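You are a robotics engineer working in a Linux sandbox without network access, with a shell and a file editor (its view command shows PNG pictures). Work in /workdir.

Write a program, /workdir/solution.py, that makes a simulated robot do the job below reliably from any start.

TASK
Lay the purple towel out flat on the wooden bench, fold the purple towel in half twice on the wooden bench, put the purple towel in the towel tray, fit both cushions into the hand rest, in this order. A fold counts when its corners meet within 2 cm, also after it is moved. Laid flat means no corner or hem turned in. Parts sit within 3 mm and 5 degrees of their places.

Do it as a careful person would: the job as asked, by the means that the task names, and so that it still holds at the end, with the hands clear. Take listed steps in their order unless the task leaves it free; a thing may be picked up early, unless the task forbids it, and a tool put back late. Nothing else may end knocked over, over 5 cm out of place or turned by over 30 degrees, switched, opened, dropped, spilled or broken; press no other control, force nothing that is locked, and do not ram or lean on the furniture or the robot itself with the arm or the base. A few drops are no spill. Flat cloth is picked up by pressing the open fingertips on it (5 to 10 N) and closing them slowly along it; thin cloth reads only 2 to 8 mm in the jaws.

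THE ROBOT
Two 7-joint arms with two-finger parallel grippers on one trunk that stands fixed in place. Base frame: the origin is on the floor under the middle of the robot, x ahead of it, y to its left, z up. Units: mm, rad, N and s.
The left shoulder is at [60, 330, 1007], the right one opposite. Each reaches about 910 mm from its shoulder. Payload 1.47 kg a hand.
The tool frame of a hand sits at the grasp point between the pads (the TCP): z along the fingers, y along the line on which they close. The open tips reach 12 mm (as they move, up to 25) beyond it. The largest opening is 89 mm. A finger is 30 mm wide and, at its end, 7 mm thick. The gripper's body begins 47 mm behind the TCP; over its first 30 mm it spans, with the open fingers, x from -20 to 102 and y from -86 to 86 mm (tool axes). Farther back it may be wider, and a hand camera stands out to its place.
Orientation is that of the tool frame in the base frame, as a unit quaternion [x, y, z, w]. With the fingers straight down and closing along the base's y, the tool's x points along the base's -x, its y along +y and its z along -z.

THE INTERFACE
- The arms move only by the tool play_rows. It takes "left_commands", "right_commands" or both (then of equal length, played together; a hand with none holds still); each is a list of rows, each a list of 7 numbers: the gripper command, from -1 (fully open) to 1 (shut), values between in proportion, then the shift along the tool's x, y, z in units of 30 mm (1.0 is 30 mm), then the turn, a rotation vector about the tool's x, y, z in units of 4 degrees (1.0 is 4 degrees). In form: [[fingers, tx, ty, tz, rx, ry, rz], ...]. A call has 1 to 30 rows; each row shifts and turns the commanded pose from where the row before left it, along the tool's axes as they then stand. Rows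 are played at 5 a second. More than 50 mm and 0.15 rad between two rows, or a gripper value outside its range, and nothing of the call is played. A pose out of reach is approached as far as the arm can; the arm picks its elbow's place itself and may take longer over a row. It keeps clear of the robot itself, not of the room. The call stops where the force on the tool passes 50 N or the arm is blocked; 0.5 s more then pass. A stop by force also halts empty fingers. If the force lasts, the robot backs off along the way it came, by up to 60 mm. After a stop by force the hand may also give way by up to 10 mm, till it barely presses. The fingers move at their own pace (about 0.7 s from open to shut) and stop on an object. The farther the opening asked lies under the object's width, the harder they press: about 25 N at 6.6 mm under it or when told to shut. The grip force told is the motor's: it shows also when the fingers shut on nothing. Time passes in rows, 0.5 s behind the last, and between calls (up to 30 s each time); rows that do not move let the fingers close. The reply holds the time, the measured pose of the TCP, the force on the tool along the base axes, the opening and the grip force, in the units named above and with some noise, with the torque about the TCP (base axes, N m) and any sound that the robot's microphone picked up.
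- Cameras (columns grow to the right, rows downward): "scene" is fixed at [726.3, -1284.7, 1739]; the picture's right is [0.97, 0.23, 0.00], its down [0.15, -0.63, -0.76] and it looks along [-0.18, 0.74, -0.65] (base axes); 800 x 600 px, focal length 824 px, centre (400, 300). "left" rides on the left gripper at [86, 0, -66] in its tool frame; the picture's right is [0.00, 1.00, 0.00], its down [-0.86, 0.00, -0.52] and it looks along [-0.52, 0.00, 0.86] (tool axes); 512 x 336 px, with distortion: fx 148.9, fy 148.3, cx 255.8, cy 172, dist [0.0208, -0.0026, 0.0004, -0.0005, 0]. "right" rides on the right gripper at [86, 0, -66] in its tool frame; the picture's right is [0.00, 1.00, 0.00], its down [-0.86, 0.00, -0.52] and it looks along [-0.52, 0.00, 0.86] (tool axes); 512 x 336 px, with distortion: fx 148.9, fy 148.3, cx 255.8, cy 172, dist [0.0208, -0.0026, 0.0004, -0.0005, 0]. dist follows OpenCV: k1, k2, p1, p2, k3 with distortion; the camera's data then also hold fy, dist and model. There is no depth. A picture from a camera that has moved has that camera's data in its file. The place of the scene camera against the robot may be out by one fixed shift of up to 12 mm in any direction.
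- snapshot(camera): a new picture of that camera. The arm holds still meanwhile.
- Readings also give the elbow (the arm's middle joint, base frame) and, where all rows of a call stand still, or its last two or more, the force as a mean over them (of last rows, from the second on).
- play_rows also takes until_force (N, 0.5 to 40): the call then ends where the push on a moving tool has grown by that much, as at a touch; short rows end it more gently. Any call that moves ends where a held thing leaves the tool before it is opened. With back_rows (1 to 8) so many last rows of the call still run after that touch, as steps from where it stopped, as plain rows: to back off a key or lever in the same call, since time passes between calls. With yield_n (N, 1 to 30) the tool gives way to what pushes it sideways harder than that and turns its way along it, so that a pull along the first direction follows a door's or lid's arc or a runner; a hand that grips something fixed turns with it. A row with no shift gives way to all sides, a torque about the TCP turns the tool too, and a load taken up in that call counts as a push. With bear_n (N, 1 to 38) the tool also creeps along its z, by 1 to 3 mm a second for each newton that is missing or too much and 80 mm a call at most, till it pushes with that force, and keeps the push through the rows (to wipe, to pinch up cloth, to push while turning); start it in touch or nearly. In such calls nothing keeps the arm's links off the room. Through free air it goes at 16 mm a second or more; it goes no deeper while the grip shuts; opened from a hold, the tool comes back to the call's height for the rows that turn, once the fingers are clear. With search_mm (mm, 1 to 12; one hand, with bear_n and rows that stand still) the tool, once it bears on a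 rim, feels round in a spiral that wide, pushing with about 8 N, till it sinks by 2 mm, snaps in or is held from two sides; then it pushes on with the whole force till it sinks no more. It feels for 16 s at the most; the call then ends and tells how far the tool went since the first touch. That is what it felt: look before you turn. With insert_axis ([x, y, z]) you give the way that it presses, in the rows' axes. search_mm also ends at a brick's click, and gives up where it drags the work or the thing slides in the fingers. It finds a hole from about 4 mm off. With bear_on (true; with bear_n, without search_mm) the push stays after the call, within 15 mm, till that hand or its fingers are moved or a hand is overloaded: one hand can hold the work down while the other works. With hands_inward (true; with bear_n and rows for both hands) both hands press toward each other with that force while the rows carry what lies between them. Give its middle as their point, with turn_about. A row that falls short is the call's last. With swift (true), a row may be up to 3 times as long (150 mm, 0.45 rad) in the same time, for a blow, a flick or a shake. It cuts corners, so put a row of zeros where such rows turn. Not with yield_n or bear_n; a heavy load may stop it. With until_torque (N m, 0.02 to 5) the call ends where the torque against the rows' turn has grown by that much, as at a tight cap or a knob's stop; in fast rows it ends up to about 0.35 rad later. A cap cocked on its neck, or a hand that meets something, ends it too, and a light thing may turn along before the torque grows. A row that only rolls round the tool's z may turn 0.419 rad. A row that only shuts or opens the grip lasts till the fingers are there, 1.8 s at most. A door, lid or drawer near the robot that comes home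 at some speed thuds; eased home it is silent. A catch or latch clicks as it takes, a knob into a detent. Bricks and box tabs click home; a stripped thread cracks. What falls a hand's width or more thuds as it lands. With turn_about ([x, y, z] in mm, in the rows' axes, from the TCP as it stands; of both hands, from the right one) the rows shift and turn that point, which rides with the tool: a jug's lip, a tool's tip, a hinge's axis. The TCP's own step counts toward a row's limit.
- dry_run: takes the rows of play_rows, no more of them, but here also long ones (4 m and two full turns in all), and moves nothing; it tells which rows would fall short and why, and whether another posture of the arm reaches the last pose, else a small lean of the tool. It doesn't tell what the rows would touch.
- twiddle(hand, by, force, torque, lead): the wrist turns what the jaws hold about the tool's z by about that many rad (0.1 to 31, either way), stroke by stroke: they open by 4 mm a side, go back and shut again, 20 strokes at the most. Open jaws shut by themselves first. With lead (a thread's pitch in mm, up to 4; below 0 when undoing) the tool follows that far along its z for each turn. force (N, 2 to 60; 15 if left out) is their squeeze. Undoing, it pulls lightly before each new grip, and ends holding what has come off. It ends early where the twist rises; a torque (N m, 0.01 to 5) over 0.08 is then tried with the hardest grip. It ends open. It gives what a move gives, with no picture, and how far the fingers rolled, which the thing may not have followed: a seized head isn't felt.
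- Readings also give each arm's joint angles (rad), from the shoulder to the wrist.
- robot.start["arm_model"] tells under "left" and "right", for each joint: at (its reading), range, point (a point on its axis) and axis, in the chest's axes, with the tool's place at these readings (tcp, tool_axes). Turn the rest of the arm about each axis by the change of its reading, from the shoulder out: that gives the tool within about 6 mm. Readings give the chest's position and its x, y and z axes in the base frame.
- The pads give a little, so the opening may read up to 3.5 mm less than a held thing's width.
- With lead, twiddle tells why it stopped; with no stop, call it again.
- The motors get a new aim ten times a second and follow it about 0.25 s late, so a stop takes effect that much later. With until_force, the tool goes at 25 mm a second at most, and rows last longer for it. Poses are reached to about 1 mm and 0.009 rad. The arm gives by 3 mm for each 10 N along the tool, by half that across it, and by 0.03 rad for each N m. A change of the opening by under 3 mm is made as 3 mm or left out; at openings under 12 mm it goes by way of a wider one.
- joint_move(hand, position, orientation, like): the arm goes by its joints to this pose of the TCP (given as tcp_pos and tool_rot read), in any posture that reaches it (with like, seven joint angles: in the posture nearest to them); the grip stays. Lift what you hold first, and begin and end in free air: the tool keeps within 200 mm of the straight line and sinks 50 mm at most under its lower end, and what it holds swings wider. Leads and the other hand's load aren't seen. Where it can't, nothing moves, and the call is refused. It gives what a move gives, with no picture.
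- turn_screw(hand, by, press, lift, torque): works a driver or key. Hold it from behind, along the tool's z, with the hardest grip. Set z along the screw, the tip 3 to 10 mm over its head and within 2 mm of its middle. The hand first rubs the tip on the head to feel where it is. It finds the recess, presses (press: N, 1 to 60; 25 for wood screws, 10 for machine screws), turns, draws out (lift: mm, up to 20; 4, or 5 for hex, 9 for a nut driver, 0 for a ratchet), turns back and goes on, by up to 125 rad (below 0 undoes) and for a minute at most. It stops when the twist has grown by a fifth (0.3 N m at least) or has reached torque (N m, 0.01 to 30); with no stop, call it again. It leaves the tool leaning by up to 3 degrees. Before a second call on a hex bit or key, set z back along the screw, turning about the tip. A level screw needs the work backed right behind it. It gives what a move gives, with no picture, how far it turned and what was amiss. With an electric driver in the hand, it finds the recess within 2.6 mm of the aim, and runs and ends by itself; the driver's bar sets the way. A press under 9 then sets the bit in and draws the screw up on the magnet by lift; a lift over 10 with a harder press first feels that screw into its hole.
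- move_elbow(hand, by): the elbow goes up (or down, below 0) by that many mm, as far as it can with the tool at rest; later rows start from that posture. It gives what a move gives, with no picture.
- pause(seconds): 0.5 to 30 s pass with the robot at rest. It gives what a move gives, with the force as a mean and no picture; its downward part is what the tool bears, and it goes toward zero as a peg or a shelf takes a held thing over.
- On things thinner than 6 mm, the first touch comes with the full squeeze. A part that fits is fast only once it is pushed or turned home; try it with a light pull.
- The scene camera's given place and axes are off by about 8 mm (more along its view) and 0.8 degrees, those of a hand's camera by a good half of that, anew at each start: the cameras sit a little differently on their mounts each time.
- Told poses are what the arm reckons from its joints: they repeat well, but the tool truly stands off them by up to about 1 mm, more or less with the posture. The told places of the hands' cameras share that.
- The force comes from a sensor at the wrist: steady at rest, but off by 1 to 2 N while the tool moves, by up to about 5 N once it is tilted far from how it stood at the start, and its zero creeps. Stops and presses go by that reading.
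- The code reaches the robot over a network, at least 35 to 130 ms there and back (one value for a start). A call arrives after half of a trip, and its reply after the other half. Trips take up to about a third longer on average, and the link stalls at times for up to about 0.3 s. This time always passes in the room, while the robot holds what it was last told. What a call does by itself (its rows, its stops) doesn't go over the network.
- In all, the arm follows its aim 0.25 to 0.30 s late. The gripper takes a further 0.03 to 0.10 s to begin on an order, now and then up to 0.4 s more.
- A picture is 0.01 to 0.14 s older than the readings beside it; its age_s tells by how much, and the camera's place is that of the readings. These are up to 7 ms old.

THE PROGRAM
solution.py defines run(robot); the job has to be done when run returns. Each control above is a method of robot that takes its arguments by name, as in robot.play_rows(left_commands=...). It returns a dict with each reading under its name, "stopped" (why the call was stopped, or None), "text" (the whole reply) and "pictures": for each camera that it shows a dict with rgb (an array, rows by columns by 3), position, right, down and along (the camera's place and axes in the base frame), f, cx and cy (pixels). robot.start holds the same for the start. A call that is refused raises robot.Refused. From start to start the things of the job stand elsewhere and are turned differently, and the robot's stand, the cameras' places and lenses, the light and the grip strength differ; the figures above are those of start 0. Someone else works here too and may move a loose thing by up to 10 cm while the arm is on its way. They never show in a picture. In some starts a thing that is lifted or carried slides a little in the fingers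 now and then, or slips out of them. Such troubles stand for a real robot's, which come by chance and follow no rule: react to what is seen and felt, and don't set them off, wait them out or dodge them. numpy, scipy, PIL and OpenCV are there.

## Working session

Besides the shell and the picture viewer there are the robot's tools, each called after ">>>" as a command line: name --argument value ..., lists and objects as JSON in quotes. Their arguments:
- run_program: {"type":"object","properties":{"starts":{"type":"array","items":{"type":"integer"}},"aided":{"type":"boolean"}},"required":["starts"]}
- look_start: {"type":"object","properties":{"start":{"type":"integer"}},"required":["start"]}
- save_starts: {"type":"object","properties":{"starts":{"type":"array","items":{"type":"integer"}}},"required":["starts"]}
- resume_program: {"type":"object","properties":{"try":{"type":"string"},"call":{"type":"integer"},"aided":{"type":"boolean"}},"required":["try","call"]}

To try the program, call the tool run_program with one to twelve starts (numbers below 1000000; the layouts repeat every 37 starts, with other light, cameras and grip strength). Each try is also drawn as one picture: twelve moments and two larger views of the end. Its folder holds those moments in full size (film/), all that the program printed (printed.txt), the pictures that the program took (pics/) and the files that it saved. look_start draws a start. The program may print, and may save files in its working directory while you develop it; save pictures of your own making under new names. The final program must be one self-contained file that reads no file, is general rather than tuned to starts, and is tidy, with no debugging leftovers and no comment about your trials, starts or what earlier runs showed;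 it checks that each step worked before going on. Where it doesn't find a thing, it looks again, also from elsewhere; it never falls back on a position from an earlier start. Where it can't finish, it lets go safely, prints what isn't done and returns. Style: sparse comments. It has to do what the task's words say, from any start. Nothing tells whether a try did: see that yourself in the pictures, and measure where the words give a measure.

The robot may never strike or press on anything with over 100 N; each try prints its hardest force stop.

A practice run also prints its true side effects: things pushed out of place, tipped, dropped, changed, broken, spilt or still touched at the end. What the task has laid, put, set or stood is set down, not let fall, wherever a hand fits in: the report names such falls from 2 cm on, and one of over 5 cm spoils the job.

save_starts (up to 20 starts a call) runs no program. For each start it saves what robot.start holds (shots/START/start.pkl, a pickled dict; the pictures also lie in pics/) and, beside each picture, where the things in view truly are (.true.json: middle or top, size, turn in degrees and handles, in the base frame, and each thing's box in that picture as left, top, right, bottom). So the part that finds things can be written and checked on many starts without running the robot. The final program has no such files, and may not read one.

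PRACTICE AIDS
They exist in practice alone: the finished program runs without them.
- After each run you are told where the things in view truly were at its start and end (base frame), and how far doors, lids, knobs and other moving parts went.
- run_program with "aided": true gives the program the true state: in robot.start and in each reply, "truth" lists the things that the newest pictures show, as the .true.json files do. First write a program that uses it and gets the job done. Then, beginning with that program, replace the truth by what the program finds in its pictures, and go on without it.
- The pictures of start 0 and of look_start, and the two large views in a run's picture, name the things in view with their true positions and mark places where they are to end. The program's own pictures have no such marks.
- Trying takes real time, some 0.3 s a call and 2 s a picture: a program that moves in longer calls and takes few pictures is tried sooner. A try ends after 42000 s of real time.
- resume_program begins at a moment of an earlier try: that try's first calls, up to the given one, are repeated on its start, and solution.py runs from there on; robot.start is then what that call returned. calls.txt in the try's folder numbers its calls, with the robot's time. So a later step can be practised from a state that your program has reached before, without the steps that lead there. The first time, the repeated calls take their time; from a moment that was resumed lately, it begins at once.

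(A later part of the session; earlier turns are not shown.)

```bash
cd /workdir; cat src/d_arms.py src/f_cell.py
```

```text
def pose(point, turn, lean=(0, 0)):
    """TCP, bearing of the camera side, and the fingers' lean from straight down (degrees toward x and y)."""
    return np.r_[point, turn, lean].astype(float)


def frame(at):
    lean = Rotation.from_rotvec([at[5], -at[4], 0], degrees=True)
    return (lean * Rotation.from_euler("xz", [180, at[3]], degrees=True)).as_matrix()


def shifted(at, by):
    return at + np.r_[by, np.zeros(6 - len(by))]


def tip_length(opening):
    return float(np.interp(opening, [0, 20, 40, 60, 89], [24.4, 25, 24, 20.9, 12.1]))


def heading(hand, point):
    return bearing(np.asarray(point)[:2] - SHOULDER[hand][:2])


def wrist_turn(hand, point, turn, period=180, near=None):
    """The equivalent turn that is nearest to the middle of the wrist's range."""
    near = heading(hand, point) if near is None else near
    return near + wrap(turn - near, period)


def wrist_turns(grips):
    """Half turns to add to each hand's (point, turn) stations, to spare the wrists and keep the cameras apart."""
    def strain(extra):
        ways = [[(np.asarray(p), t + e) for p, t in way] for way, e in zip(grips.values(), extra)]
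        rolls = [[abs(t - heading(hand, p)) for p, t in way] for hand, way in zip(grips, ways)]
        cost = sum(max(roll) + 10 * max(max(roll) - 125, 0) + 100 * max(roll[0] - 160, 0) for roll in rolls)
        for (p, t), (q, u) in zip(*ways) if len(ways) == 2 else ():
            cost += 3 * max(150 - norm(p + 90 * ray(t) - q - 90 * ray(u)), 0)
        return cost
    return dict(zip(grips, min(product(range(-540, 541, 180), repeat=len(grips)), key=strain)))


def wrist(hand, at):
    """The wrist's place, seen from the shoulder."""
    return at[:3] - 247 * frame(at)[:, 2] - SHOULDER[hand]


def slack(hand, at):
    """How much of the arm's length is left at this pose."""
    axis, reach = frame(at)[:, 2], wrist(hand, at)
    along = reach @ axis
    return 630 - np.hypot(along, norm(reach - along * axis) - 76)


def twist(hand, angles):
    """How far the upper arm is turned from its best set, which keeps the left elbow off the wall; a tenth of a wrist roll goes into it."""
    return angles[2] - 0.1 * angles[6] - (0.3 if hand == "left" else 0)


def elbow_room(left, right):
    """How far apart the arms stay, seen from above, with the hands at these spots."""
    lines = [np.linspace(SHOULDER[hand][:2], spot, 40) for hand, spot in zip(HANDS, (left, right))]
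    return norm(lines[0][:, None] - lines[1]).min()


class Arms:
    def __init__(self, robot):
        self.robot = robot
        self.state = robot.start
        self.model = robot.start["arm_model"]
        self.jaws = {hand: OPEN for hand in HANDS}

    def read(self, hand, name):
        return np.array(self.state[f"{hand}_{name}"], float)

    def at(self, hand):
        point = self.read(hand, "tcp_pos")
        axes = Rotation.from_quat(self.read(hand, "tool_rot")).as_matrix()
        lean = unit(axes[:2, 2]) * np.degrees(np.arccos(np.clip(-axes[2, 2], -1, 1)))
        upright = Rotation.from_rotvec([-lean[1], lean[0], 0], degrees=True).as_matrix() @ axes
        roll = np.degrees(self.read(hand, "joint angles")[6]) * (1 if hand == "left" else -1)
        return pose(point, wrist_turn(hand, point, bearing(upright[:, 0]), 360, heading(hand, point) + roll), lean)

    def swivel(self, hand):
        """Degrees by which the elbow has swung out of the arm's upright plane."""
        axis = unit(wrist(hand, self.at(hand)))
        side = unit(np.cross(axis, [0, 0, 1]))
        elbow = self.read(hand, "elbow") - SHOULDER[hand]
        return abs(bearing([elbow @ np.cross(side, axis), elbow @ side]))

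    def posture(self, hand, at):
        """Joint angles for a pose with the elbow on top."""
        model = {key: np.array(value) for key, value in self.model[hand].items()}

        def misfit(angles):
            point, axes = model["tcp"], model["tool_axes"].T
            turns = Rotation.from_rotvec(model["axis"] * (angles - model["at"])[:, None]).as_matrix()
            for turn, pivot in zip(turns[::-1], model["point"][::-1]):
                point, axes = turn @ (point - pivot) + pivot, turn @ axes
            return np.r_[point + (0, 0, SHOULDER[hand][2]) - at[:3], 300 * (axes - frame(at)).ravel(), 50 * twist(hand, angles)]

        side, way = 1 if hand == "left" else -1, heading(hand, at)
        return least_squares(misfit, np.radians([-side * way, 15, 0, 100, 0, 70, side * (at[3] - way)])).x

    def raise_elbow(self, hand):
        """Brings the elbow back on top; for free air only."""
        if self.swivel(hand) > 28 or not -0.14 < twist(hand, self.read(hand, "joint angles")) < 0.3:
            note("raise", hand, round(self.swivel(hand)), round(twist(hand, self.read(hand, "joint angles")), 2))  # dev
            try:
                self.state = self.robot.joint_move(
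                    hand=hand, position=self.read(hand, "tcp_pos").tolist(),
                    orientation=self.read(hand, "tool_rot").tolist(), like=self.posture(hand, self.at(hand)).tolist())
            except self.robot.Refused:
                self.state = self.robot.move_elbow(hand=hand, by=250)
                note("refused", hand)  # dev

    def play(self, rows, **options):
        self.state = self.robot.play_rows(**{f"{hand}_commands": rows[hand] for hand in rows}, **options)
        return not self.state["stopped"]

    def row(self, hand, start=None, end=None):
        step = np.zeros(6)
        if start is not None:
            axes = frame(start)
            step[:3] = axes.T @ (end[:3] - start[:3]) / 30
            step[3:] = Rotation.from_matrix(axes.T @ frame(end)).as_rotvec(degrees=True) / 4
        return [float(np.clip(1 - 2 * self.jaws[hand] / OPEN, -1, 1))] + step.tolist()

    def move(self, ways, step=45, **options):
        """Takes the hands together through their poses; False if something stopped them."""
        ways = {hand: np.vstack([self.at(hand), way]) for hand, way in ways.items()}
        legs = np.abs(np.diff(list(ways.values()), axis=1))
        cost = np.maximum(norm(legs[..., :3]) / step, (legs[..., 3] + norm(legs[..., 4:])) / 7.5).max(0)
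        clock = np.r_[0, np.cumsum(np.maximum(np.ceil(cost), 1))]
        ticks = np.arange(clock[-1] + 1)
        ways = {hand: np.stack([np.interp(ticks, clock, c) for c in way.T], -1) for hand, way in ways.items()}
        first = 0
        while first < len(ticks) - 1:
            low = [hand for hand in ways if self.swivel(hand) > 35]
            for hand in low:
                note("swivel", hand, self.swivel(hand), self.at(hand))  # dev
                self.state = self.robot.move_elbow(hand=hand, by=250)
            count = 5 if any(self.swivel(hand) > 35 for hand in low) else 30
            parts = {hand: way[first:first + count + 1] for hand, way in ways.items()}
            if not self.play({h: [self.row(h, a, b) for a, b in zip(p, p[1:])] for h, p in parts.items()}, **options):
                return False
            first += count
        return True

    def trace(self, hand, stations, openings):
        """One row for each pose, with its own opening."""
        rows = []
        for start, end, self.jaws[hand] in zip([self.at(hand), *stations], stations, openings):
            rows.append(self.row(hand, start, end))
        return self.play({hand: rows})

    def shift(self, hands, by, step=45, **options):
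        return self.move({hand: shifted(self.at(hand), by) for hand in hands}, step, **options)

    def grip(self, hands, *openings, **options):
        rows = {hand: [] for hand in hands}
        for opening in openings:
            for hand in hands:
                self.jaws[hand] = opening
                rows[hand].append(self.row(hand))
        return self.play(rows, **options)

    def sweep(self, still, start, end, **options):
        """Opens or shuts the jaws step by step, while the finger on the given side stays where it is."""
        stages = np.linspace(max(start, 4), max(end, 4), 5)
        rows = {}
        for hand, side in still.items():
            at = self.at(hand)
            axis = frame(at)[:, 1]
            step = shifted(at, axis * np.sign(axis[:2] @ side) * (stages[0] - stages[1]) / 2)
            rows[hand] = []
            for k, opening in enumerate([start, *stages[1:-1], end]):
                self.jaws[hand] = opening
                rows[hand].append(self.row(hand, at, step) if k < 4 else self.row(hand))
        return self.play(rows, **options)

    def width(self, hand):
        return float(self.read(hand, "gripper_width"))


OVERVIEWS = [(690, -430), (500, -480), (760, -250), (680, -640), (520, -220)]


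class Unfinished(Exception):
    pass


class Cell(Arms):
    """The arms with their cameras, over the bench."""

    def __init__(self, robot):
        super().__init__(robot)
        self.mount = {hand: calibrate(robot.start["pictures"][hand]) for hand in HANDS}
        self.top = 750.0
        self.place = np.array([565.0, 50.0])

    def picture(self, hand):
        return View(self.robot.snapshot(camera=hand)["pictures"][hand], self.mount[hand])

    def over(self, xy, height, turn, lean=(0, 0)):
        """Pose with the shut fingertips at this height over the bench."""
        at = pose(raised(xy, self.top + height), turn, lean)
        return shifted(at, -frame(at)[:, 2] * tip_length(0))

    def stretched(self, hand, xy, height, turn, lean=(0, 0)):
        """Like over, but leaning away from the shoulder as far as it takes to get there."""
        way = heading(hand, xy)
        turn = np.clip(turn, way - 160, way + 160)
        poses = [self.over(xy, height + 0.3 * more, turn, lean + ray(way) * more) for more in range(0, 50, 3)]
        return next((at for at in poses if slack(hand, at) > 12), poses[-1])

    def viewpoint(self, hand, xy, height):
        """Pose from which the camera takes in the bench round a spot, with the arm neither folded nor stretched."""
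        def tilted(tilt):
            at = pose(np.zeros(3), 0, (tilt, 0))
            ahead = height * np.tan(np.radians(max(12 - tilt, 0)))
            return shifted(at, raised(xy + (ahead, 0), self.top + height) - frame(at) @ LENS)

        def strain(at):
            return abs(at[4] - 12) + max(400 - norm(wrist(hand, at)[:2]), 0) + max(10 - slack(hand, at), 0)

        at = min(map(tilted, range(-12, 34, 3)), key=strain)
        while slack(hand, at) < 5:
            at = shifted(at, np.outer([-10, 0, 1.5], ray(heading(hand, at))).ravel())
        return at

    def parked(self, hand):
        return pose([450, 290, self.top + 420], 0, (0, 20)) if hand == "left" else pose([450, -450, self.top + 380], 0)

    def travel(self, goals, clear=130):
        """Goes to the goals by a way above all that stands on the bench; a hand with no goal parks."""
        goals = {hand: goals.get(hand, self.parked(hand)) for hand in HANDS}
        rise, across_to = {}, {}
        for hand, goal in goals.items():
            rise[hand], across_to[hand] = self.at(hand), goal.copy()
            for at in (rise[hand], across_to[hand]):
                at[2] = max(at[2], self.top + clear)
        if max(rise[hand][2] - self.at(hand)[2] for hand in HANDS) > 10:
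            self.move(rise)
        for hand in HANDS:
            self.raise_elbow(hand)
        if not self.move(across_to):
            return False
        for hand in HANDS:
            self.raise_elbow(hand)
        down = {hand: goal for hand, goal in goals.items() if goal[2] < across_to[hand][2]}
        return not down or self.move(down)

    def look(self, hand, xy, height):
        self.jaws = {hand: OPEN for hand in HANDS}
        self.travel({hand: self.viewpoint(hand, np.asarray(xy, float), height)})
        return self.picture(hand)

    def locate(self, finder, name, height, hint=None):
        """Looks for a thing, from elsewhere if need be, until it is seen lying right under the camera."""
        spots = list(OVERVIEWS)
        for _ in range(len(spots) + 6):
            if hint is None and not spots:
                break
            view = self.look("right", spots.pop(0), 360) if hint is None else self.look("right", hint, height)
            box = finder(view, self.top)
            if box is not None and hint is not None and norm(box.middle - hint) < 12:
                return box, view
            hint = None if box is None else box.middle
        raise Unfinished(f"the {name} is not in sight")

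    def survey(self):
        """Feels the bench's height at a bare spot, and chooses the place for the towel clear of the other things."""
        view = self.look("right", (560, -200), 370)
        plan = Plan(view, (330, -600), (800, 300), self.top + 15, 3.0)
        room = ndimage.distance_transform_edt(np.pad(closed(plan.wood, 2), 1))[1:-1, 1:-1] * plan.cell
        merit = 5 * np.minimum(room, 80) - norm(plan.xy - (510, -130))
        spot = plan.xy[np.unravel_index(merit.argmax(), merit.shape)]
        self.jaws["right"] = 0
        self.travel({"right": self.over(spot, 70, 0)})
        if self.move({"right": self.over(spot, -75, 0)}, 5, until_force=5):
            raise Unfinished("the bench was not felt")
        self.grip(["right"], *[0] * 5, bear_n=5)
        self.top = self.at("right")[2] - tip_length(0)
        note("survey", spot, round(self.top, 2))  # dev
        note("touch")  # dev
        things = opened(plan.grey | plan.pink | plan.gold, 2) & ~grown(opened(plan.purple, 1), 10) & (plan.xy[..., 1] < 0)
        edge = max([plan.xy[blob][:, 1].max() for blob in blobs(things, 100)], default=-200)
        self.place[1] = np.clip(edge + 270, 0, 110)
        note("place", self.place, edge)  # dev
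```

```bash
cd /workdir; cat src/c_towel.py src/c_things.py src/b_plan.py; cat dev/e12.py dev/hooks.py dev/fo.py dev/build.py
```

```text
class Tip:
    """A point of the towel's outline that sticks out; grade tells how much it looks like a flat corner."""

    def __init__(self, line, index):
        self.index = index
        self.point = line[index]
        arms = [line[(index + sign * np.arange(6, 40)) % len(line)] for sign in (-1, 1)]
        fits = [fit_line(arm) for arm in arms]
        self.hems = np.array([fit[1] for fit in fits])
        self.angle = np.degrees(np.arccos(np.clip(self.hems[0] @ self.hems[1], -1, 1)))
        self.out = across(unit(self.hems[0] - self.hems[1]))
        blunt = 20.0
        if 25 < self.angle < 150:
            apex = crossing(*fits[0][:2], *fits[1][:2])
            blunt = norm(line - apex).min()
            if blunt < 6:
                self.point = apex
        self.runs = [straight_run(line, index, sign) for sign in (-1, 1)]
        flaw = ((self.angle - 90) / 13) ** 2 + (max(blunt - 2.5, 0) / 2.5) ** 2
        flaw += sum((max(fit[2] - 0.35, 0) / 0.6) ** 2 for fit in fits)
        self.grade = np.exp(-flaw / 2) * (0.4 + 0.6 * min(min(self.runs) / 90, 1))
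        self.long, self.sure, self.slant, self.white = 0, 0.0, 45, False

    def read_stripes(self, spots, slopes, rim, band):
        """The long hem crosses the stripes, and how far off the first one lies tells a corner from the end of a fold."""
        near = slopes[norm(spots - self.point) < 135]
        votes = ((near @ self.hems.T) ** 2).sum(0)
        self.long = int(votes.argmax())
        self.sure = abs(votes[0] - votes[1]) / (votes.sum() + 4) * min(self.grade / 0.4, 1)
        sign = 2 * self.long - 1
        along, short = ((self.index + way * np.arange(140)) % len(rim) for way in (sign, -sign))
        first = 20 + np.argmax(np.r_[band[along[20:]], True])
        self.white = rim[short[10:70]].mean() > 0.85
        if self.white:
            self.grade *= max(np.exp(-((first - 99) / 11) ** 2), 0.6 if first > 60 else 0.2)
        elif band[short[20:min(self.runs[1 - self.long], 100)]].any():
            self.grade *= 0.15
        else:
            self.grade *= max(np.exp(-((first - 90) / 8) ** 2), 0.45 if self.runs[self.long] < min(first, 95) else 0.15)

    def side(self, length):
        """Which of the two hems has this length."""
        return self.long if length == LONG else 1 - self.long

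    def points_at(self, other, length, within):
        off = wrap(bearing(other.point - self.point) - bearing(self.hems[self.side(length)]))
        return np.exp(-(off / within) ** 2)

    def hem_end(self, line, most):
        """The farthest place at which the long hem lies single."""
        sign, run = 2 * self.long - 1, self.runs[self.long]
        kink = Tip(line, (self.index + sign * run) % len(line))
        bend = 180 - kink.angle if kink.hems.sum(0) @ kink.out < 0 else 0
        clear = run - 35 if bend < 50 else max(run - 35 - 45 / np.tan(np.radians(max(180 - 2 * bend, 5))), 2 * run - 425)
        end = Tip(line, (self.index + sign * int(min(clear, most))) % len(line))
        end.out, end.slant, end.grade = unit(end.out + 0.3 * self.hems[self.long]), 17, 0.4
        return end


def straight_run(line, index, sign):
    """How far the outline goes on from a point without a kink."""
    ahead = line[(index + sign * np.arange(4, min(len(line), 470))) % len(line)]
    heading = np.unwrap(bearing(ahead[14:] - ahead[:-14]), period=360)
    kinks = np.flatnonzero((np.abs(heading[14:] - heading[:-14]) > 19) | (np.abs(heading[14:] - heading[0]) > 40))
    return 4 + (kinks[0] + 21 if len(kinks) else len(ahead))


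class Towel:
    """The towel as one picture shows it from above."""

    def __init__(self, plan, mask, pale):
        self.plan, self.mask, self.pale = plan, mask, pale
        self.line = plan.outline(mask)
        self.middle = plan.xy[mask].mean(0)
        self.area = mask.sum() * plan.cell ** 2
        turn = wrap(bearing(np.roll(self.line, -13, 0) - self.line) - bearing(self.line - np.roll(self.line, 13, 0)))
        peaks = np.flatnonzero((turn == ndimage.maximum_filter1d(turn, 31, mode="wrap")) & (turn > 30))
        self.tips = [Tip(self.line, k) for k in peaks]
        slopes = np.stack(np.gradient(ndimage.gaussian_filter(pale.astype(float), 2)), -1)[mask]
        inward = across(unit(np.roll(self.line, -5, 0) - np.roll(self.line, 5, 0)))
        rim, band = (plan.at(pale, self.line + depth * inward) > 0.5 for depth in (6, 14))
        for tip in self.tips:
            tip.read_stripes(plan.xy[mask], slopes, rim, band)

    def quad(self):
        """Near left, near right, far right and far left corner, and how far the outline strays from that figure."""
        line = self.line
        ends = [np.argmax(line @ ray(way)) for way in (135, -135, -45, 45)]
        sides = [line[(a + np.arange((b - a) % len(line))) % len(line)] for a, b in zip(ends, np.roll(ends, -1))]
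        if min(len(side) for side in sides) < 70:
            return line[ends], np.inf
        corners = np.array([crossing(*fit_line(sides[k - 1][-90:-8])[:2], *fit_line(sides[k][8:90])[:2]) for k in range(4)])
        bows = [np.abs((side - a) @ across(unit(b - a))).max() for side, a, b in zip(sides, corners, np.roll(corners, -1, 0))]
        return corners, max(0.6 * max(bows), max(norm(line - corner).min() for corner in corners))

    def shaped(self, size, within, flaw, fill):
        """The corners, if the outline is a rectangle of that size (across and along the robot's view)."""
        corners, stray = self.quad()
        sides = norm(corners - np.roll(corners, -1, 0))
        note("sides", sides, round(stray, 1), round(self.area / np.prod(size), 2))  # dev
        fits = (np.abs(sides - np.tile(size, 2)) < np.tile(within, 2)).all()
        return corners if fits and stray < flaw and self.area > fill * np.prod(size) else None


def cloth_masks(plan):
    """Where the plan shows the towel, and where its stripes."""
    core = opened(plan.purple, 2)
    level = np.median(plan.light[core]) if core.any() else 0
    pale = plan.seen & (plan.blue > 0.15) & (plan.red < -0.05) & (plan.blue < 0.42) & (plan.light > level - 0.15)
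    dyed = plan.seen & (plan.blue > 0.25) & (plan.red < 0.09) & (plan.light > level - 1.1)
    mask = closed(opened((pale & grown(core, 26)) | (dyed & grown(core, 6)), 1), 2)
    return mask, opened(pale & mask & (plan.red < -0.1), 2)


def towel_in(view, z, low=(150, -800), high=(1000, 750)):
    rough = Plan(view, low, high, z, 4.0)
    parts = blobs(closed(opened(rough.purple, 1), 5), 300)
    if not parts:
        return None
    spots = rough.xy[parts[0]]
    plan = Plan(view, spots.min(0) - 50, spots.max(0) + 50, z)
    mask, pale = cloth_masks(plan)
    mask = ndimage.binary_fill_holes(blobs(mask, 1)[0])
    return Towel(plan, mask, pale & mask)


def corner_in(view, z, guess, outs):
    """The towel's corner near a guess, from the reach of its two hems; the guess if they are not plain to see."""
    plan = Plan(view, guess - 60, guess + 60, z)
    offsets = (plan.xy[cloth_masks(plan)[0]] - guess) @ np.transpose(outs)
    reach = []
    for out, along in (offsets.T, offsets.T[::-1]):
        band = out[(along > -34) & (along < -14) & (out < 30)]
        if len(band) < 300:
            return guess
        reach.append(np.sort(band)[-60] + 2.5)
    return guess + np.linalg.solve(outs, reach) if np.abs(reach).max() < 22 else guess


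class Box:
    """A thing with a rectangular outline; turn is the bearing of its long side, fit how plain that outline was."""

    def __init__(self, middle, turn, size, height, fit=0.0):
        self.middle, self.turn, self.size, self.height, self.fit = np.array(middle), turn, np.array(size), height, fit

    def own(self, xy):
        return turned(xy - self.middle, -self.turn)

    def gap(self, xy):
        return norm(np.maximum(np.abs(self.own(xy)) - self.size / 2, 0))

    def settled(self, plan, rectangles):
        """The box shifted to where each (layer, middle, half size) is higher inside its sides than outside."""
        outs = np.repeat(ray(np.arange(4) * 90), 15, 0)
        square = outs + across(outs) * np.tile(np.linspace(-0.75, 0.75, 15), 4)[:, None]
        best, grid = np.r_[self.middle, self.turn], np.array(list(product(range(-4, 5), repeat=3)))
        for step in (2.0, 0.7, 0.25):
            trials, score = best + grid * step * (1, 1, 0.7), 0
            for layer, middle, half in rectangles:
                inner, outer = (plan.at(layer, trials[:, None, :2] + turned(middle + square * half + outs * off, trials[:, 2:]))
                                for off in (-1.2, 1.2))
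                score += np.nan_to_num(np.tanh(inner - outer)).mean(1) / len(rectangles)
            best = trials[np.argmax(score - 1e-4 * norm(grid))]
        return Box(best[:2], best[2], self.size, self.height, score.max())


def boxes_in(plan, mask, height, least):
    """The smallest rectangles round the blobs of a mask, largest first."""
    found = []
    for blob in blobs(mask, least / plan.cell ** 2):
        middle, size, turn = cv2.minAreaRect(plan.xy[blob].astype(np.float32))
        found.append(Box(middle, turn + 90 * (size[1] > size[0]), sorted(size, reverse=True), height))
    return found


def close_plan(view, box, top):
    reach = norm(box.size) / 2 + 20
    return Plan(view, box.middle - reach, box.middle + reach, top + box.height, 0.7)


def tray_in(view, top):
    plan = Plan(view, (150, -900), (1000, 100), top + TRAY[2], 2.0)
    for box in boxes_in(plan, closed(opened(plan.grey, 1), 2), TRAY[2], 15000):
        if (np.abs(box.size - TRAY[:2]) < 22).all():
            plan = close_plan(view, box, top)
            box = Box(box.middle, box.turn, TRAY[:2], TRAY[2])
            return box.settled(plan, [(ndimage.gaussian_filter(plan.grey * 2.5, 3), 0, box.size / 2)])


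def rest_in(view, top):
    """The hand rest, from the edges of its frame and pockets that no cushion hides."""
    plan = Plan(view, (350, -900), (1050, 100), top + REST[2], 3.0)
    looks = ((plan.gold | plan.glint) + 0.6 * plan.pink - plan.wood).astype(np.float32)
    offsets = np.moveaxis(np.mgrid[-34:35, -34:35], 0, -1) * plan.cell
    shapes = [Box((0, 0), turn, REST[:2], REST[2]).gap(offsets) == 0 for turn in range(0, 180, 4)]
    match = np.array([cv2.filter2D(looks, -1, shape / shape.sum()) for shape in shapes])
    best = np.unravel_index(match.argmax(), match.shape)
    box = Box(plan.xy[best[1:]], 4.0 * best[0], REST[:2], REST[2])
    if match.max() < 0.45 or plan.gold[box.gap(plan.xy) < 5].sum() < 40:
        return None
    plan = close_plan(view, box, top)
    light = np.where(grown(opened(plan.pink | (plan.rgb.max(2) < 60), 3), 3), np.nan, plan.light)
    pockets = [(-4 * light, (side * POCKET_STEP, 0), POCKET / 2) for side in (-1, 1)]
    return box.settled(plan, [(3 * light - 5 * plan.blue, 0, box.size / 2)] + pockets)


def cushion_at(view, top, guess):
    """The cushion near a guess, from the outline of its pad, which looks wider from aside."""
    box = Box(guess.middle, guess.turn, CUSHION[:2], guess.height)
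    plan = close_plan(view, box, top)
    slants = (np.outer([1, -1], box.own(view.place[:2])) - box.size / 2) / (view.place[2] - plan.z)
    ahead, behind = box.size / 2 + np.interp(slants, [-1.1, -0.4, 0, 0.8], [3.4, 0.2, 0.6, 8.6])
    return box.settled(plan, [(ndimage.gaussian_filter(plan.pink * 2.0, 2), (ahead - behind) / 2, (ahead + behind) / 2)])


def cushions_in(view, top, base):
    plan = Plan(view, (250, -900), (1050, 100), top + base + PAD_LEVEL, 1.5)
    return boxes_in(plan, opened(plan.pink, 3), base + PAD_LEVEL, 1000)


class Plan:
    """A view flattened onto a level plane. Rows run along x, columns along y."""

    def __init__(self, view, low, high, z, cell=1.0):
        self.low, self.cell, self.z = np.array(low, float), cell, z
        axes = [np.arange(a, b, cell) for a, b in zip(low, high)]
        self.xy = np.stack(np.meshgrid(*axes, indexing="ij"), -1)
        uv = view.project(raised(self.xy, z)).astype(np.float32)
        self.seen = view.inside(uv)
        self.rgb = cv2.remap(cv2.GaussianBlur(view.rgb, (0, 0), 0.6), uv, None, cv2.INTER_LINEAR)
        log = np.log(self.rgb + 8)
        self.light = log[..., 1]
        tint = log[..., [2, 0]] - log[..., 1:2] - wood_tint(view)
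        self.blue, self.red = tint[..., 0], tint[..., 1]
        lit = self.seen & (self.rgb.max(2) > 45)
        self.wood = lit & (np.abs(self.blue) < 0.11) & (np.abs(self.red) < 0.08)
        self.purple = lit & (self.blue > 0.42) & (self.red < 0.06) & (self.red > -0.16)
        self.pink = lit & (self.blue > 0.22) & (self.red > 0.09)
        self.grey = lit & (np.abs(self.blue - 0.29) < 0.12) & (self.red < -0.09)
        self.gold = lit & (self.blue < -0.11)
        self.glint = lit & (self.rgb[..., 1] > 225) & (self.rgb[..., 2] < 215)

    def at(self, layer, xy):
        return sample(layer.astype(np.float32), ((np.asarray(xy) - self.low) / self.cell)[..., ::-1])

    def outline(self, mask):
        """Anticlockwise outline of the largest blob, a point a millimetre."""
        found, _ = cv2.findContours(mask.astype(np.uint8), cv2.RETR_EXTERNAL, cv2.CHAIN_APPROX_NONE)
        line = max(found, key=cv2.contourArea)[:, 0, ::-1] * self.cell + self.low
        line = ndimage.gaussian_filter1d(line, 1.2, axis=0, mode="wrap")
        if cv2.contourArea(line.astype(np.float32), True) < 0:
            line = line[::-1]
        line = np.vstack([line, line[:1]])
        arc = np.r_[0, np.cumsum(norm(np.diff(line, axis=0)))]
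        return np.stack([np.interp(np.arange(0, arc[-1], 1.0), arc, c) for c in line.T], -1)


def wood_tint(view):
    log = np.log(cv2.blur(view.rgb, (3, 3))[::3, ::3].reshape(-1, 3) + 8)
    tint = log[:, [2, 0]] - log[:, 1:2]
    mode = np.array([-0.34, 0.2])
    for radius in (0.18, 0.1, 0.06, 0.05):
        near = tint[(norm(tint - mode) < radius) & (log[:, 1] > 4)]
        if len(near) > 50:
            mode = np.median(near, 0)
    return mode


def blobs(mask, least):
    """Masks of the connected parts with at least so many cells, largest first."""
    count, labels, stats, _ = cv2.connectedComponentsWithStats(mask.astype(np.uint8))
    order = sorted(range(1, count), key=lambda k: -stats[k, cv2.CC_STAT_AREA])
    return [labels == k for k in order if stats[k, cv2.CC_STAT_AREA] >= least]


def opened(mask, radius):
    return cv2.morphologyEx(mask.astype(np.uint8), cv2.MORPH_OPEN, disc(radius)) > 0


def closed(mask, radius):
    return cv2.morphologyEx(mask.astype(np.uint8), cv2.MORPH_CLOSE, disc(radius)) > 0


def grown(mask, radius):
    return cv2.dilate(mask.astype(np.uint8), disc(radius)) > 0


def fit_line(points):
    """Middle, direction (first to last point) and scatter of points along a line."""
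    middle = points.mean(0)
    _, spread, axes = np.linalg.svd(points - middle, full_matrices=False)
    return middle, axes[0] * np.sign(axes[0] @ (points[-1] - points[0]) + 1e-9), spread[1] / len(points) ** 0.5


def crossing(p, d, q, e):
    return p + d * ((q - p) @ across(e)) / (d @ across(e))
PRE = [dict(pre=(0, 0), short2=5, bite2=46), dict(pre=(4, 4), short2=4, bite2=46), dict(pre=(4, 4), short2=4, bite2=56)]
BASE = dict(depth=66, pin=12, hang=25, low=0, drag=40, back=-90, lax=20, bias=6)
CARRY = dict(E=dict(low=1), A=dict(), B=dict(hang=-5), C=dict(drag=10), D=dict(depth=54), G=dict(pin=17), T=dict(back=0), P=dict())
SEQ = ['ABET', 'BAPT', 'EADT', 'DAGT', 'GCPT', 'CBDT']
_carry = Folder.carry
def trial(self, corners, tray):
    n = DEV['trial'] = DEV.get('trial', -1) + 1
    key = SEQ[ORDER.index(START) // 2][n]; cell = self.cell
    P.update(BASE); P.update(CARRY[key]); log('V', key)
    if key == 'P':
        out = unit(corners[1] - corners[0]); spot = corners[1] - 50 * out + 25 * unit(corners[2] - corners[1])
        cell.jaws['right'] = 0; cell.travel({'right': cell.over(spot, 45, 0)}); cell.move({'right': cell.over(spot, 0, 0)}, 4, until_force=1.5); note('down')
        cell.shift(['right'], out * 15, 3); note('in'); cell.shift(['right'], [0, 0, 60]); return
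    _carry(self, corners, tray if key == 'T' else Box(corners.mean(0) + (0, 50) if key == 'E' else (480, -70), 90, TRAY[:2], 0))
    if key == 'T':
        cell.locate(tray_in, 'tray', 260); keep_pic('tray'); crn('final'); note('last'); raise Unfinished('all')
Folder.carry = trial
_look = Cloth.look
def timed(self, *a):
    if self.cell.state['time_s'] > LIMIT or (DEV.get('trial', -1) >= 0 and a[0] == 1): raise Unfinished('time')
    return _look(self, *a)
Cloth.look = timed
def run(robot):
    P.update(BASE); P.update(PRE[ORDER.index(START) % len(PRE)])
    cell = Cell(robot); log('place', PRE[ORDER.index(START) % len(PRE)])
    try:
        cell.survey()
        Folder(cell).stow()
    except Unfinished as e:
        log('STOWED', e)
    except Exception:
        log(traceback.format_exc())
    note('end')
ORDER = [6, 10, 15, 17, 26, 27, 28, 29, 31, 9, 16, 20]; LIMIT = 300
import pickle, time, builtins, traceback
LOG = open('log.txt', 'a', buffering=1)
np.set_printoptions(precision=1, suppress=True, linewidth=220, legacy='1.25')
DEV = {'cell': None, 'n': 0, 'calls': 0, 't0': time.time()}
def log(*a): builtins.print(*a, file=LOG)
def thing(name):
    return [o for o in DEV.get('truth') or [] if o['name'] == name]
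def tw():
    t = thing('purple towel')
    return 'T %s open %.2f top %d' % (np.array(t[0]['own_corners']).astype(int).tolist(), t[0]['lies_open'], t[0]['top_z']) if t else ''
def note(tag, *a):
    c = DEV['cell']
    if a:
        log('*', tag, *a); return
    log('[%d] %s t=%.1f wall=%d' % (DEV['calls'], tag, c.state.get('time_s', 0), time.time() - DEV['t0']),
        *['%s %s sw%d F%s w%.1f g%.0f' % (h[0], c.at(h), c.swivel(h), c.read(h, 'contact_force'), c.width(h), c.read(h, 'gripper_force')) for h in HANDS if c.at(h)[2] < 950 or c.jaws[h] < 20])
    if P.get('things'): log('      ', things())
    elif tw(): log('      ', tw())
def things():
    R = thing('hand rest')
    if R: DEV['rest'] = R[0]
    R = DEV.get('rest')
    if not R: return 'Q'
    c = np.array(R['centre'][:2])
    return 'Q rest %s %s t%s ' % (R['centre'], R['yaw'], R['tilt']) + ' '.join('c%s %s t%s rel%s' % (o['centre'], o['yaw'], o['tilt'], turned(np.array(o['centre'][:2]) - c, -R['yaw'])) for o in thing('cushion'))
def keep_pic(name):
    DEV['k'] = DEV.get('k', 0) + 1
    keep('p%02d_%s' % (DEV['k'], name), (DEV['pic'], DEV.get('truth'), DEV['mount']))
def keep(name, obj):
    pickle.dump(obj, open(name + '.pkl', 'wb'))
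def note_towel(t):
    DEV['n'] += 1
    keep('v%02d' % DEV['n'], (DEV['pic'], DEV.get('truth'), DEV['mount']))
    log('[%d] look v%02d area %.2f' % (DEV['calls'], DEV['n'], t.area / 112000), [(tp.point.astype(int).tolist(), round(float(tp.grade), 2)) for tp in t.tips])
    if tw(): log('      ', tw())
class Spy:
    def __init__(s, robot):
        s._r = robot; s.start = robot.start; s.Refused = robot.Refused
        DEV['truth'] = robot.start.get('truth')
    def __getattr__(s, name):
        f = getattr(s._r, name)
        def call(**k):
            r = f(**k); DEV['calls'] += 1
            if r.get('truth'): DEV['truth'] = r['truth']
            if r.get('left_elbow') is not None and r['left_elbow'][1] > 345 and DEV['calls'] > 2: log('   TXT[%d] elbow' % DEV['calls'], np.array(r['left_elbow']), np.array(r['left_tcp_pos']), np.degrees(r['left_joint angles']))
            if name == 'snapshot':
                DEV['pic'] = r['pictures'][k['camera']]
                DEV['mount'] = DEV['cell'].mount.get(k['camera']) if DEV['cell'] else None
            else:
                extra = [l[:200] for l in r['text'].split('\n') if l and not l.startswith(('time_s', 'left_', 'right_', 'chest', 'left joints', 'right joints', 'hardest press', 'stops so far'))]
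                extra = [e if 'as much as was asked' not in e else 'touch' for e in extra]
                extra = [e for e in extra if name != 'move_elbow' or 'out of reach' not in e]
                if extra: log('   TXT[%d]' % DEV['calls'], extra)
            return r
        return call
_init = Cell.__init__
def _cell_init(self, robot):
    DEV['cell'] = self
    resumed = robot.start.get('time_s', 1) != 0
    if resumed:
        first = pickle.load(open('/workdir/shots/%d/start.pkl' % START, 'rb'))
        robot.start['pictures'] = first['pictures']; robot.start['arm_model'] = first['arm_model']
        if not robot.start.get('truth'): robot.start['truth'] = robot.snapshot(camera='scene').get('truth')
    _init(self, Spy(robot))
    if resumed:
        self.jaws = {h: (self.width(h) if self.width(h) > 12 else 0) for h in HANDS}
        self.jaws = {h: (OPEN if w > 86 else w) for h, w in self.jaws.items()}
    log('mount', self.mount)
    keep('mount', self.mount)
Cell.__init__ = _cell_init
def shot(cam, name):
    r = DEV['cell'].robot.snapshot(camera=cam)
    keep(name, (r['pictures'][cam], DEV.get('truth'), DEV['cell'].mount.get(cam)))

def corners(): return np.array(thing('purple towel')[0]['own_corners'])
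import os
START=int(os.getcwd().split('start')[-1].split('_')[0])
P={}

def crn(tag=''):
    shot('scene', 'tmp'); C = corners().astype(float); D = norm(C[:, None, :2] - C[:, :2])
    log('R', tag, 'spread %.0f rel %s z %s' % (D.max(), (C - C[C[:, 2].argmin()])[:, :2].astype(int).tolist(), (C[:, 2] - 740).astype(int).tolist()), 'at', C.mean(0)[:2])
def snap(cam, name):
    from PIL import Image
    r = DEV['cell'].robot.snapshot(camera=cam); DEV['s'] = DEV.get('s', 0) + 1
    Image.fromarray(r['pictures'][cam]['rgb']).save('s%02d_%s.png' % (DEV['s'], name))
# fold errors: fo.py run...   fold 1: upper-lower at left, right; fold 2: layers 2,3,4 against 1
import sys,re,glob,numpy as np
for r in sys.argv[1:]:
  for d in sorted(glob.glob('/workdir/runs/%s_start*'%r),key=lambda s:int(re.findall(r'start(\d+)',s)[0])):
    L=open(d+'/log.txt').read().split('\n'); order=None; out=''; last=None; w=''
    for i,l in enumerate(L[:-1]):
        if ' shut t=' in l: w=','.join(m for m in re.findall(r'w([\d.]+) g',l) if float(m)<80)
        if l.startswith('V '): out+=' '+l[2:].strip()[:1]+':'
        if ' look v' not in l and not l.startswith('R ') or not L[i+1].startswith('       T'): continue
        C=np.array(eval(re.search(r'\[\[.*\]\]',L[i+1]).group(0))); D=np.linalg.norm(C[:,None,:2]-C[:,:2],axis=-1)
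        if last is not None and np.abs(C-last).max()<3: continue
        last=C
        if order is None and D[0,3]<45 and D[1,2]<45 and D[0,1]>350 and 'mate' in ''.join(L[i-14:i]):
            P=sorted([sorted(p,key=lambda k:C[k,2]) for p in ((0,3),(1,2))],key=lambda p:-C[p[0],1]); order=P[1]+P[0][::-1]
            out+=' F1 L%3d%4d R%3d%4d'%(*(C[P[0][1]]-C[P[0][0]])[:2],*(C[P[1][1]]-C[P[1][0]])[:2])
        elif order is not None and D.max()<170:
            m=np.array(eval(re.search(r'\[\(\[.*',l).group(0)),object)[:,0].tolist() if ' look v' in l else None
            R=(C[order[1:]]-C[order[0]])[:,:2]
            if 'towel in tray' in l or l.startswith('R '): R=R[:,::-1]*(-1,1)
            out+=' w%s'%w+' (%s)=%d'%('|'.join('%d,%d'%tuple(x) for x in R),D.max())
        else: order=None
    print(d[14:].replace('start',''),out)
import sys,glob,re
# usage: build.py [devfile ...]   (none: final)
src=''.join(open(f).read() for f in sorted(glob.glob('/workdir/src/[a-z]_*.py')))
if len(sys.argv)>1:
    src+='\n\n'+open('/workdir/dev/hooks.py').read()
    for f in sys.argv[1:]:
        if f!='-': src+='\n\n'+open(f).read()
else:
    src=''.join(l for l in src.splitlines(True) if not l.rstrip().endswith('# dev'))
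compile(src,'solution.py','exec')
open('/workdir/solution.py','w').write(src)
print(len(src.splitlines()),'lines')
```

```bash
cd /workdir; cat src/i_cushions.py src/a_vision.py; cat /tmp/ed.py; ls runs | tail -30
```

```text
SEAT = REST[2] - 8.5
CARRY = SEAT + CUSHION[2] + 14


class Grip:
    """A way to move a level cushion between two places: held across or lengthwise, the fingers leaning along their pads."""

    def __init__(self, top, places, lengthwise, lean, sides):
        self.top, self.places, self.lengthwise, self.lean, self.sides = top, list(places), lengthwise, lean, sides
        self.width = CUSHION[1 - lengthwise] - 4
        self.opening = min(self.width + 17, OPEN)
        self.offset = np.zeros(2)

    def pose(self, end, base=None, above=0.0):
        """The hand's pose at the first or the second place, with the cushion's base this high over the bench."""
        box = self.places[end]
        base = box.height - PAD_LEVEL if base is None else base
        turn = wrist_turn("right", box.middle, box.turn + 90 * self.lengthwise + self.sides[end], 360)
        level = self.top + base + above + 16 + 9 * np.sin(np.radians(self.lean)) + self.offset[1]
        at = pose(raised(box.middle - ray(turn) * self.offset[0], level), turn, ray(turn) * self.lean)
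        return shifted(at, -frame(at)[:, 2] * tip_length(self.width))

    def cost(self, others):
        half, tip = self.opening / 2, tip_length(self.opening)
        hull = [(x * wide, half + out, tip - back) for wide, out, back in ((15, 7, 0), (9, 14, 18), (9, 24, 48)) for x in (-1, 1)]
        hull = np.array(hull + [(-20, half + 42, -47), (20, half + 42, -47), (102, 25, -47), (-42, 40, -77)])
        hull = np.vstack([hull, hull * (1, -1, 1)])
        cost = self.lean + 15 * self.lengthwise
        for end, place in enumerate(self.places):
            at, high = self.pose(end), self.pose(end, CARRY)
            points = at[:3] + hull @ frame(at).T
            for box in others:
                if box is not place and box.height > place.height - 10:
                    cost += 5 * np.maximum(5 - box.gap(points[:, :2]), 0) @ (points[:, 2] < self.top + box.height + 10)
            twist = abs(high[3] - heading("right", high))
            cost += 40 * max(3 - slack("right", high), 0) + 0.03 * twist + 3 * max(twist - 125, 0)
        return cost


class Fitter:
    """Seats the cushions in the hand rest."""

    def __init__(self, cell, tray):
        self.cell, self.tray = cell, tray
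        self.rest = self.home = None
        self.seated = []

    def lying(self, view):
        """The cushions on top of the rest."""
        found = cushions_in(view, self.cell.top, SEAT)
        return [cushion_at(view, self.cell.top, box) for box in found if self.rest.gap(box.middle) < 5]

    def loose(self, view):
        """All that shows of cushions on the bench, and those of them that show whole."""
        cell, spots = self.cell, [self.rest.middle - (110, 0)] + OVERVIEWS
        while True:
            eye, shrink = view.place[:2], 1 - SEAT / (view.place[2] - cell.top - PAD_LEVEL)
            found = [box for box in cushions_in(view, cell.top, 0) if self.rest.gap(eye + (box.middle - eye) * shrink) > 5]
            whole = [box for box in found if (np.abs(box.size - CUSHION[:2] - 3) < 11).all()]
            keep_pic("loose")  # dev
            if whole:
                return found, whole
            if not spots:
                raise Unfinished("no cushion is in sight that lies pad up")
            view = cell.look("right", spots.pop(0), 300)

    def take(self, cushions, goal, others):
        """Picks up the cushion that is easiest to bring to the goal; gives the grip, or None if it is not in the hand."""
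        cell = self.cell
        ways = product(cushions, (0, 1), range(0, 46, 5), product((0, 180), repeat=2))
        grip = min((Grip(cell.top, (box, goal), *way) for box, *way in ways), key=lambda grip: grip.cost(others))
        note("grip", grip.lengthwise, grip.lean, grip.sides, round(grip.cost(others)))  # dev
        cell.jaws["right"] = OPEN
        cell.travel({"right": grip.pose(0, above=75)})
        seen = cushion_at(cell.picture("right"), cell.top, grip.places[0])
        keep_pic("hover")  # dev
        note("seen", seen.middle, round(seen.turn, 1), round(seen.fit, 2), grip.places[0].own(seen.middle))  # dev
        if seen.fit < 0.5:
            return None
        grip.places[0], cell.jaws["right"] = seen, grip.opening
        if cell.move({"right": grip.pose(0, above=45)}, 8) and cell.move({"right": grip.pose(0)}, until_force=8):
            cell.grip(["right"], grip.width - 12)
        note("closed")  # dev
        if self.holds(grip):
            # Leaning fingers push the cushion ahead a little as they shut.
            grip.offset = np.array([grip.lean / 20 + 0.7 * grip.lengthwise, self.height(grip, 0)])
            cell.move({"right": grip.pose(0, CARRY)}, 25)
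            return grip
        self.release(grip)

    def holds(self, grip):
        return -9 < self.cell.width("right") - grip.width < 3

    def release(self, grip):
        self.cell.grip(["right"], grip.width + 7)
        self.cell.shift(["right"], [0, 0, 30], 10)
        note("released")  # dev

    def lower(self, grip, end):
        """Carries the cushion over one of its places and down till it touches; gives how high it then is over that place."""
        cell = self.cell
        cell.move({"right": [grip.pose(end, CARRY), grip.pose(end, above=24)]}, 25)
        note("above")  # dev
        if self.holds(grip):
            cell.move({"right": grip.pose(end, above=-9)}, 3, until_force=4)
        note("touch", round(self.height(grip, end), 1))  # dev
        note("touch")  # dev
        return self.height(grip, end)

    def height(self, grip, end):
        return self.cell.at("right")[2] - grip.pose(end)[2]

    def insert(self, grip):
        """Lowers the cushion into its pocket, feeling for it if it meets the rim; if that fails, takes it back."""
        cell = self.cell
        if 3.5 < self.lower(grip, 1) < 20 and self.holds(grip):
            down = frame(cell.at("right")).T @ (0, 0, -1)
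            cell.grip(["right"], *[cell.jaws["right"]] * 3, bear_n=9, search_mm=6, insert_axis=down.tolist())
            note("search", round(self.height(grip, 1), 1))  # dev
            note("search")  # dev
        if not -6 < self.height(grip, 1) < 5.5 and self.holds(grip):
            cell.move({"right": grip.pose(1, CARRY)}, 25)
            self.lower(grip, 0)
        self.release(grip)

    def sits(self, cushion, pockets):
        """Presses a cushion home with the shut fingers and feels from its height whether it is in."""
        if any(norm(cushion.middle - place) < 6 for place in self.seated):
            return True
        if all(norm(cushion.middle - pocket.middle) > 14 for pocket in pockets):
            return False
        cell, way = self.cell, heading("right", cushion.middle)
        for lean in range(0, 46, 5):
            edge = 15 * ray(-lean) * (lean > 0)
            home = cell.over(cushion.middle + ray(way) * edge[0], SEAT + CUSHION[2] - edge[1], way, ray(way) * lean)
            if slack("right", shifted(home, [0, 0, 30])) > 3:
                break
        cell.jaws["right"] = 0
        cell.travel({"right": shifted(home, [0, 0, 25])})
        cell.move({"right": shifted(home, [0, 0, -12])}, 3, until_force=10)
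        proud = cell.at("right")[2] - home[2] + 0.3 * cell.read("right", "contact_force")[2]
        note("proud", round(proud, 1), lean)  # dev
        note("pressed")  # dev
        cell.shift(["right"], [0, 0, 30], 15)
        if -8 < proud < 3:
            self.seated.append(cushion.middle)
        return -8 < proud < 3

    def fit(self):
        cell = self.cell
        for _ in range(P.get("rounds", 12)):
            rest, view = cell.locate(rest_in, "hand rest", REST[2] + 170, self.rest and self.rest.middle)
            self.rest = rest
            pockets = [Box(rest.middle + side * POCKET_STEP * ray(rest.turn), rest.turn, POCKET, SEAT + PAD_LEVEL) for side in (-1, 1)]
            lying = self.lying(view)
            note("pockets", rest.middle, round(rest.turn, 1), round(rest.fit, 2), [(rest.own(f.middle), round(wrap(f.turn - rest.turn, 180), 1), round(f.fit, 2)) for f in lying])  # dev
            keep_pic("rest")  # dev
            others = lying + [self.tray, Box(rest.middle, rest.turn, REST[:2] + (0, 8), REST[2])]
            astray = [cushion for cushion in lying if not self.sits(cushion, pockets)]
            if astray:
                grip = self.take(astray, self.home, others)
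                if grip:
                    self.lower(grip, 1)
                    self.release(grip)
            elif len(lying) == 2:
                return True
            else:
                free = [pocket for pocket in pockets if all(pocket.gap(cushion.middle) > 0 for cushion in lying)]
                found, whole = self.loose(view)
                grip = self.take(whole, max(free, key=lambda pocket: norm(pocket.middle - SHOULDER["right"][:2])), others + found)
                if grip:
                    self.home = grip.places[0]
                    self.insert(grip)
        return False
"""Flatten a towel, fold it twice, put it in its tray, then seat two cushions in a hand rest."""
from itertools import product

import cv2
import numpy as np
from scipy import ndimage
from scipy.optimize import least_squares
from scipy.spatial.transform import Rotation

HANDS = ("left", "right")
SHOULDER = {"left": np.array([60.0, 330, 1007]), "right": np.array([60.0, -330, 1007])}
SIDE = {"left": 1, "right": -1}
OPEN = 89.0
LONG, SHORT = 400.0, 280.0
TRAY, REST, CUSHION = np.array([[270.0, 220, 22], [188, 65, 58], [81, 53, 33]])
POCKET, POCKET_STEP, PAD_LEVEL = np.array([85.5, 56.5]), 46.0, 25.0
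LENS = np.array([86.4, 0.0, -67.0])
LENS_AXES = np.array([[0, 1, 0], [-0.8558, 0, -0.5173], [-0.5173, 0, 0.8558]]).T
# Outline of one open finger in the tool frame: two ends, outward side, number of probes.
FINGER_EDGES = [
    ((15.07, -46.5, 11.5), (15.07, -50.0, 11.5), (0, 0, 1), 3),
    ((11.0, -44.53, 11.63), (-11.0, -44.53, 11.63), (0, 1, 0), 8),
    ((-14.21, -44.48, 8.0), (-14.21, -44.48, -20.0), (0, 1, 0), 8),
    ((16.03, -51.33, 10.0), (16.03, -51.33, -1.0), (0, -1, 0), 6),
    ((8.27, -58.14, -6.0), (8.27, -58.14, -17.0), (0, -1, 0), 6),
    ((8.53, -63.31, -32.98), (8.62, -71.05, -40.89), (0, -1, 1), 8),
]
OUTLINE_BIAS = np.array([0, -0.2, 2.2, 0.6, -0.1, 0])


def unit(v):
    v = np.asarray(v, float)
    return v / np.maximum(np.linalg.norm(v, axis=-1, keepdims=True), 1e-9)


def norm(v):
    return np.linalg.norm(v, axis=-1)


def ray(degrees):
    a = np.radians(degrees)
    return np.stack([np.cos(a), np.sin(a)], -1)


def bearing(v):
    v = np.asarray(v, float)
    return np.degrees(np.arctan2(v[..., 1], v[..., 0]))


def wrap(degrees, period=360):
    return (degrees + period / 2) % period - period / 2


def across(v):
    v = np.asarray(v, float)
    return np.stack([-v[..., 1], v[..., 0]], -1)


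def turned(v, degrees):
    return v[..., :1] * ray(degrees) + v[..., 1:] * ray(np.add(degrees, 90))


def raised(xy, z):
    xy = np.asarray(xy, float)[..., :2]
    return np.concatenate([xy, np.broadcast_to(z, xy.shape[:-1])[..., None]], -1)


def disc(radius):
    return cv2.getStructuringElement(cv2.MORPH_ELLIPSE, (2 * radius + 1,) * 2)


def sample(image, uv):
    at = [uv[..., 1], uv[..., 0]]
    if image.ndim == 2:
        return ndimage.map_coordinates(image, at, order=1, mode="nearest")
    return np.stack([sample(image[..., k], uv) for k in range(image.shape[2])], -1)


class View:
    """A picture with its camera; mount is the hand camera's offset (mm, centiradians)."""

    def __init__(self, picture, mount=None):
        self.rgb = picture["rgb"].astype(np.float32)
        self.focal = np.array([picture["f"], picture.get("fy", picture["f"])])
        self.centre = np.array([picture["cx"], picture["cy"]])
        self.dist = np.array(picture.get("dist", np.zeros(5)), float)
        self.axes = np.array([picture[k] for k in ("right", "down", "along")], float).T
        self.place = np.array(picture["position"], float)
        if mount is not None:
            self.place = self.place + self.axes @ mount[:3]
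            self.axes = self.axes @ Rotation.from_rotvec(mount[3:] / 100).as_matrix()

    def project(self, points):
        q = (points - self.place) @ self.axes
        depth = np.maximum(q[..., 2], 1e-3)
        u, v = np.clip(q[..., 0] / depth, -2.5, 2.5), np.clip(q[..., 1] / depth, -2.5, 2.5)
        k1, k2, p1, p2, k3 = self.dist
        r = u * u + v * v
        gain = 1 + r * (k1 + r * (k2 + r * k3))
        bent = [u * gain + 2 * p1 * u * v + p2 * (r + 2 * u * u), v * gain + p1 * (r + 2 * v * v) + 2 * p2 * u * v]
        return np.stack(bent, -1) * self.focal + self.centre

    def to_plane(self, uv, z):
        q = ((np.asarray(uv, float) - self.centre) / self.focal).reshape(-1, 1, 2)
        q = cv2.undistortPoints(q, np.eye(3), self.dist).reshape(np.shape(uv))
        d = raised(q, 1.0) @ self.axes.T
        return (self.place + d * ((z - self.place[2]) / np.minimum(d[..., 2:], -1e-3)))[..., :2]

    def inside(self, uv, margin=1):
        h, w = self.rgb.shape[:2]
        return (uv >= margin).all(-1) & (uv[..., 0] < w - 1 - margin) & (uv[..., 1] < h - 1 - margin)


def finger_probes():
    rows = []
    for a, b, out, count in FINGER_EDGES:
        for mirror in ((1, 1, 1), (1, -1, 1)):
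            for p in np.linspace(a, b, count):
                rows.append(np.array([p, unit(np.subtract(b, a)), out]) * mirror)
    return np.moveaxis(np.array(rows), 1, 0)


def edge_normals(view, points, along, out):
    uv = view.project(points)
    n = unit(across(view.project(points + 0.1 * along) - uv))
    return uv, n * np.sign((n * (view.project(points + 0.1 * out) - uv)).sum(-1))[..., None]


def strongest_rise(image, uv, n, span):
    """Place and size of the steepest rise of image along each normal."""
    steps = np.arange(-span - 1, span + 1.01, 0.25)
    profile = sample(image, uv[:, None] + steps[:, None] * n[:, None])
    rise = profile[:, 8:] - profile[:, :-8]
    best = rise.argmax(1)
    j, i = np.clip(best, 2, rise.shape[1] - 3), np.arange(len(uv))
    a, b, c = rise[i, j - 2], rise[i, j], rise[i, j + 2]
    shift = steps[j + 4] + 0.5 * np.clip(0.5 * (a - c) / np.minimum(a - 2 * b + c, -1e-6), -1, 1)
    return uv + shift[:, None] * n, np.where(best == j, b, 0)


def calibrate(picture):
    """Mount offset of a hand camera from the outline of its open fingers."""
    own = dict(picture, position=LENS, right=LENS_AXES[:, 0], down=LENS_AXES[:, 1], along=LENS_AXES[:, 2])
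    points, along, out = finger_probes()
    view = View(own)
    light = np.clip((cv2.GaussianBlur(view.rgb.max(2), (0, 0), 1.0) - 55) / 40, 0, 1)
    grey = cv2.GaussianBlur(view.rgb.mean(2), (0, 0), 0.7)
    _, n = edge_normals(view, points, along, out)
    side = np.arange(-10, 10.1, 1.25)
    shifts = np.stack(np.meshgrid(side, side, np.arange(-18, 18.1, 2)), -1).reshape(-1, 3)
    uv = view.project(points - (shifts @ LENS_AXES.T)[:, None])
    score = (sample(light, uv + 2.5 * n) - sample(light, uv - 2.5 * n)).mean(1)
    mount = np.r_[shifts[score.argmax()], 0, 0, 0]
    for span in (4, 3, 2):
        uv, n = edge_normals(View(own, mount), points, along, out)
        found, rise = strongest_rise(grey, uv, n, span)
        good = (rise > 15) & view.inside(uv, 3)

        def misfit(m):
            off = ((View(own, m).project(points) - found) * n).sum(1)
            return np.r_[off[good] / 0.25, m[:3] / 5, m[3:] / 0.5]

        mount = least_squares(misfit, mount, loss="soft_l1").x
    return mount - OUTLINE_BIAS
def sub(f,a,b,n=1):
    s=open(f).read(); assert s.count(a)>=1,(f,a); open(f,'w').write(s.replace(a,b) if n==0 else s.replace(a,b,n))
def between(f,a,b,new):
    s=open(f).read(); i=s.index(a); j=s.index(b,i) if b else len(s); open(f,'w').write(s[:i]+new+s[j:])
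g='src/g_cloth.py'; h='src/h_fold.py'; ct='src/c_towel.py'; ce='src/f_cell.py'; ar='src/d_arms.py'; cu='src/i_cushions.py'
021_start25
021_start30
021_start33
021_start4
021_start7
021_start9
022_start0
022_start10
022_start11
022_start15
022_start17
022_start26
022_start27
022_start28
022_start29
022_start31
022_start4
022_start6
023_start10
023_start15
023_start16
023_start17
023_start20
023_start26
023_start27
023_start28
023_start29
023_start31
023_start6
023_start9
```

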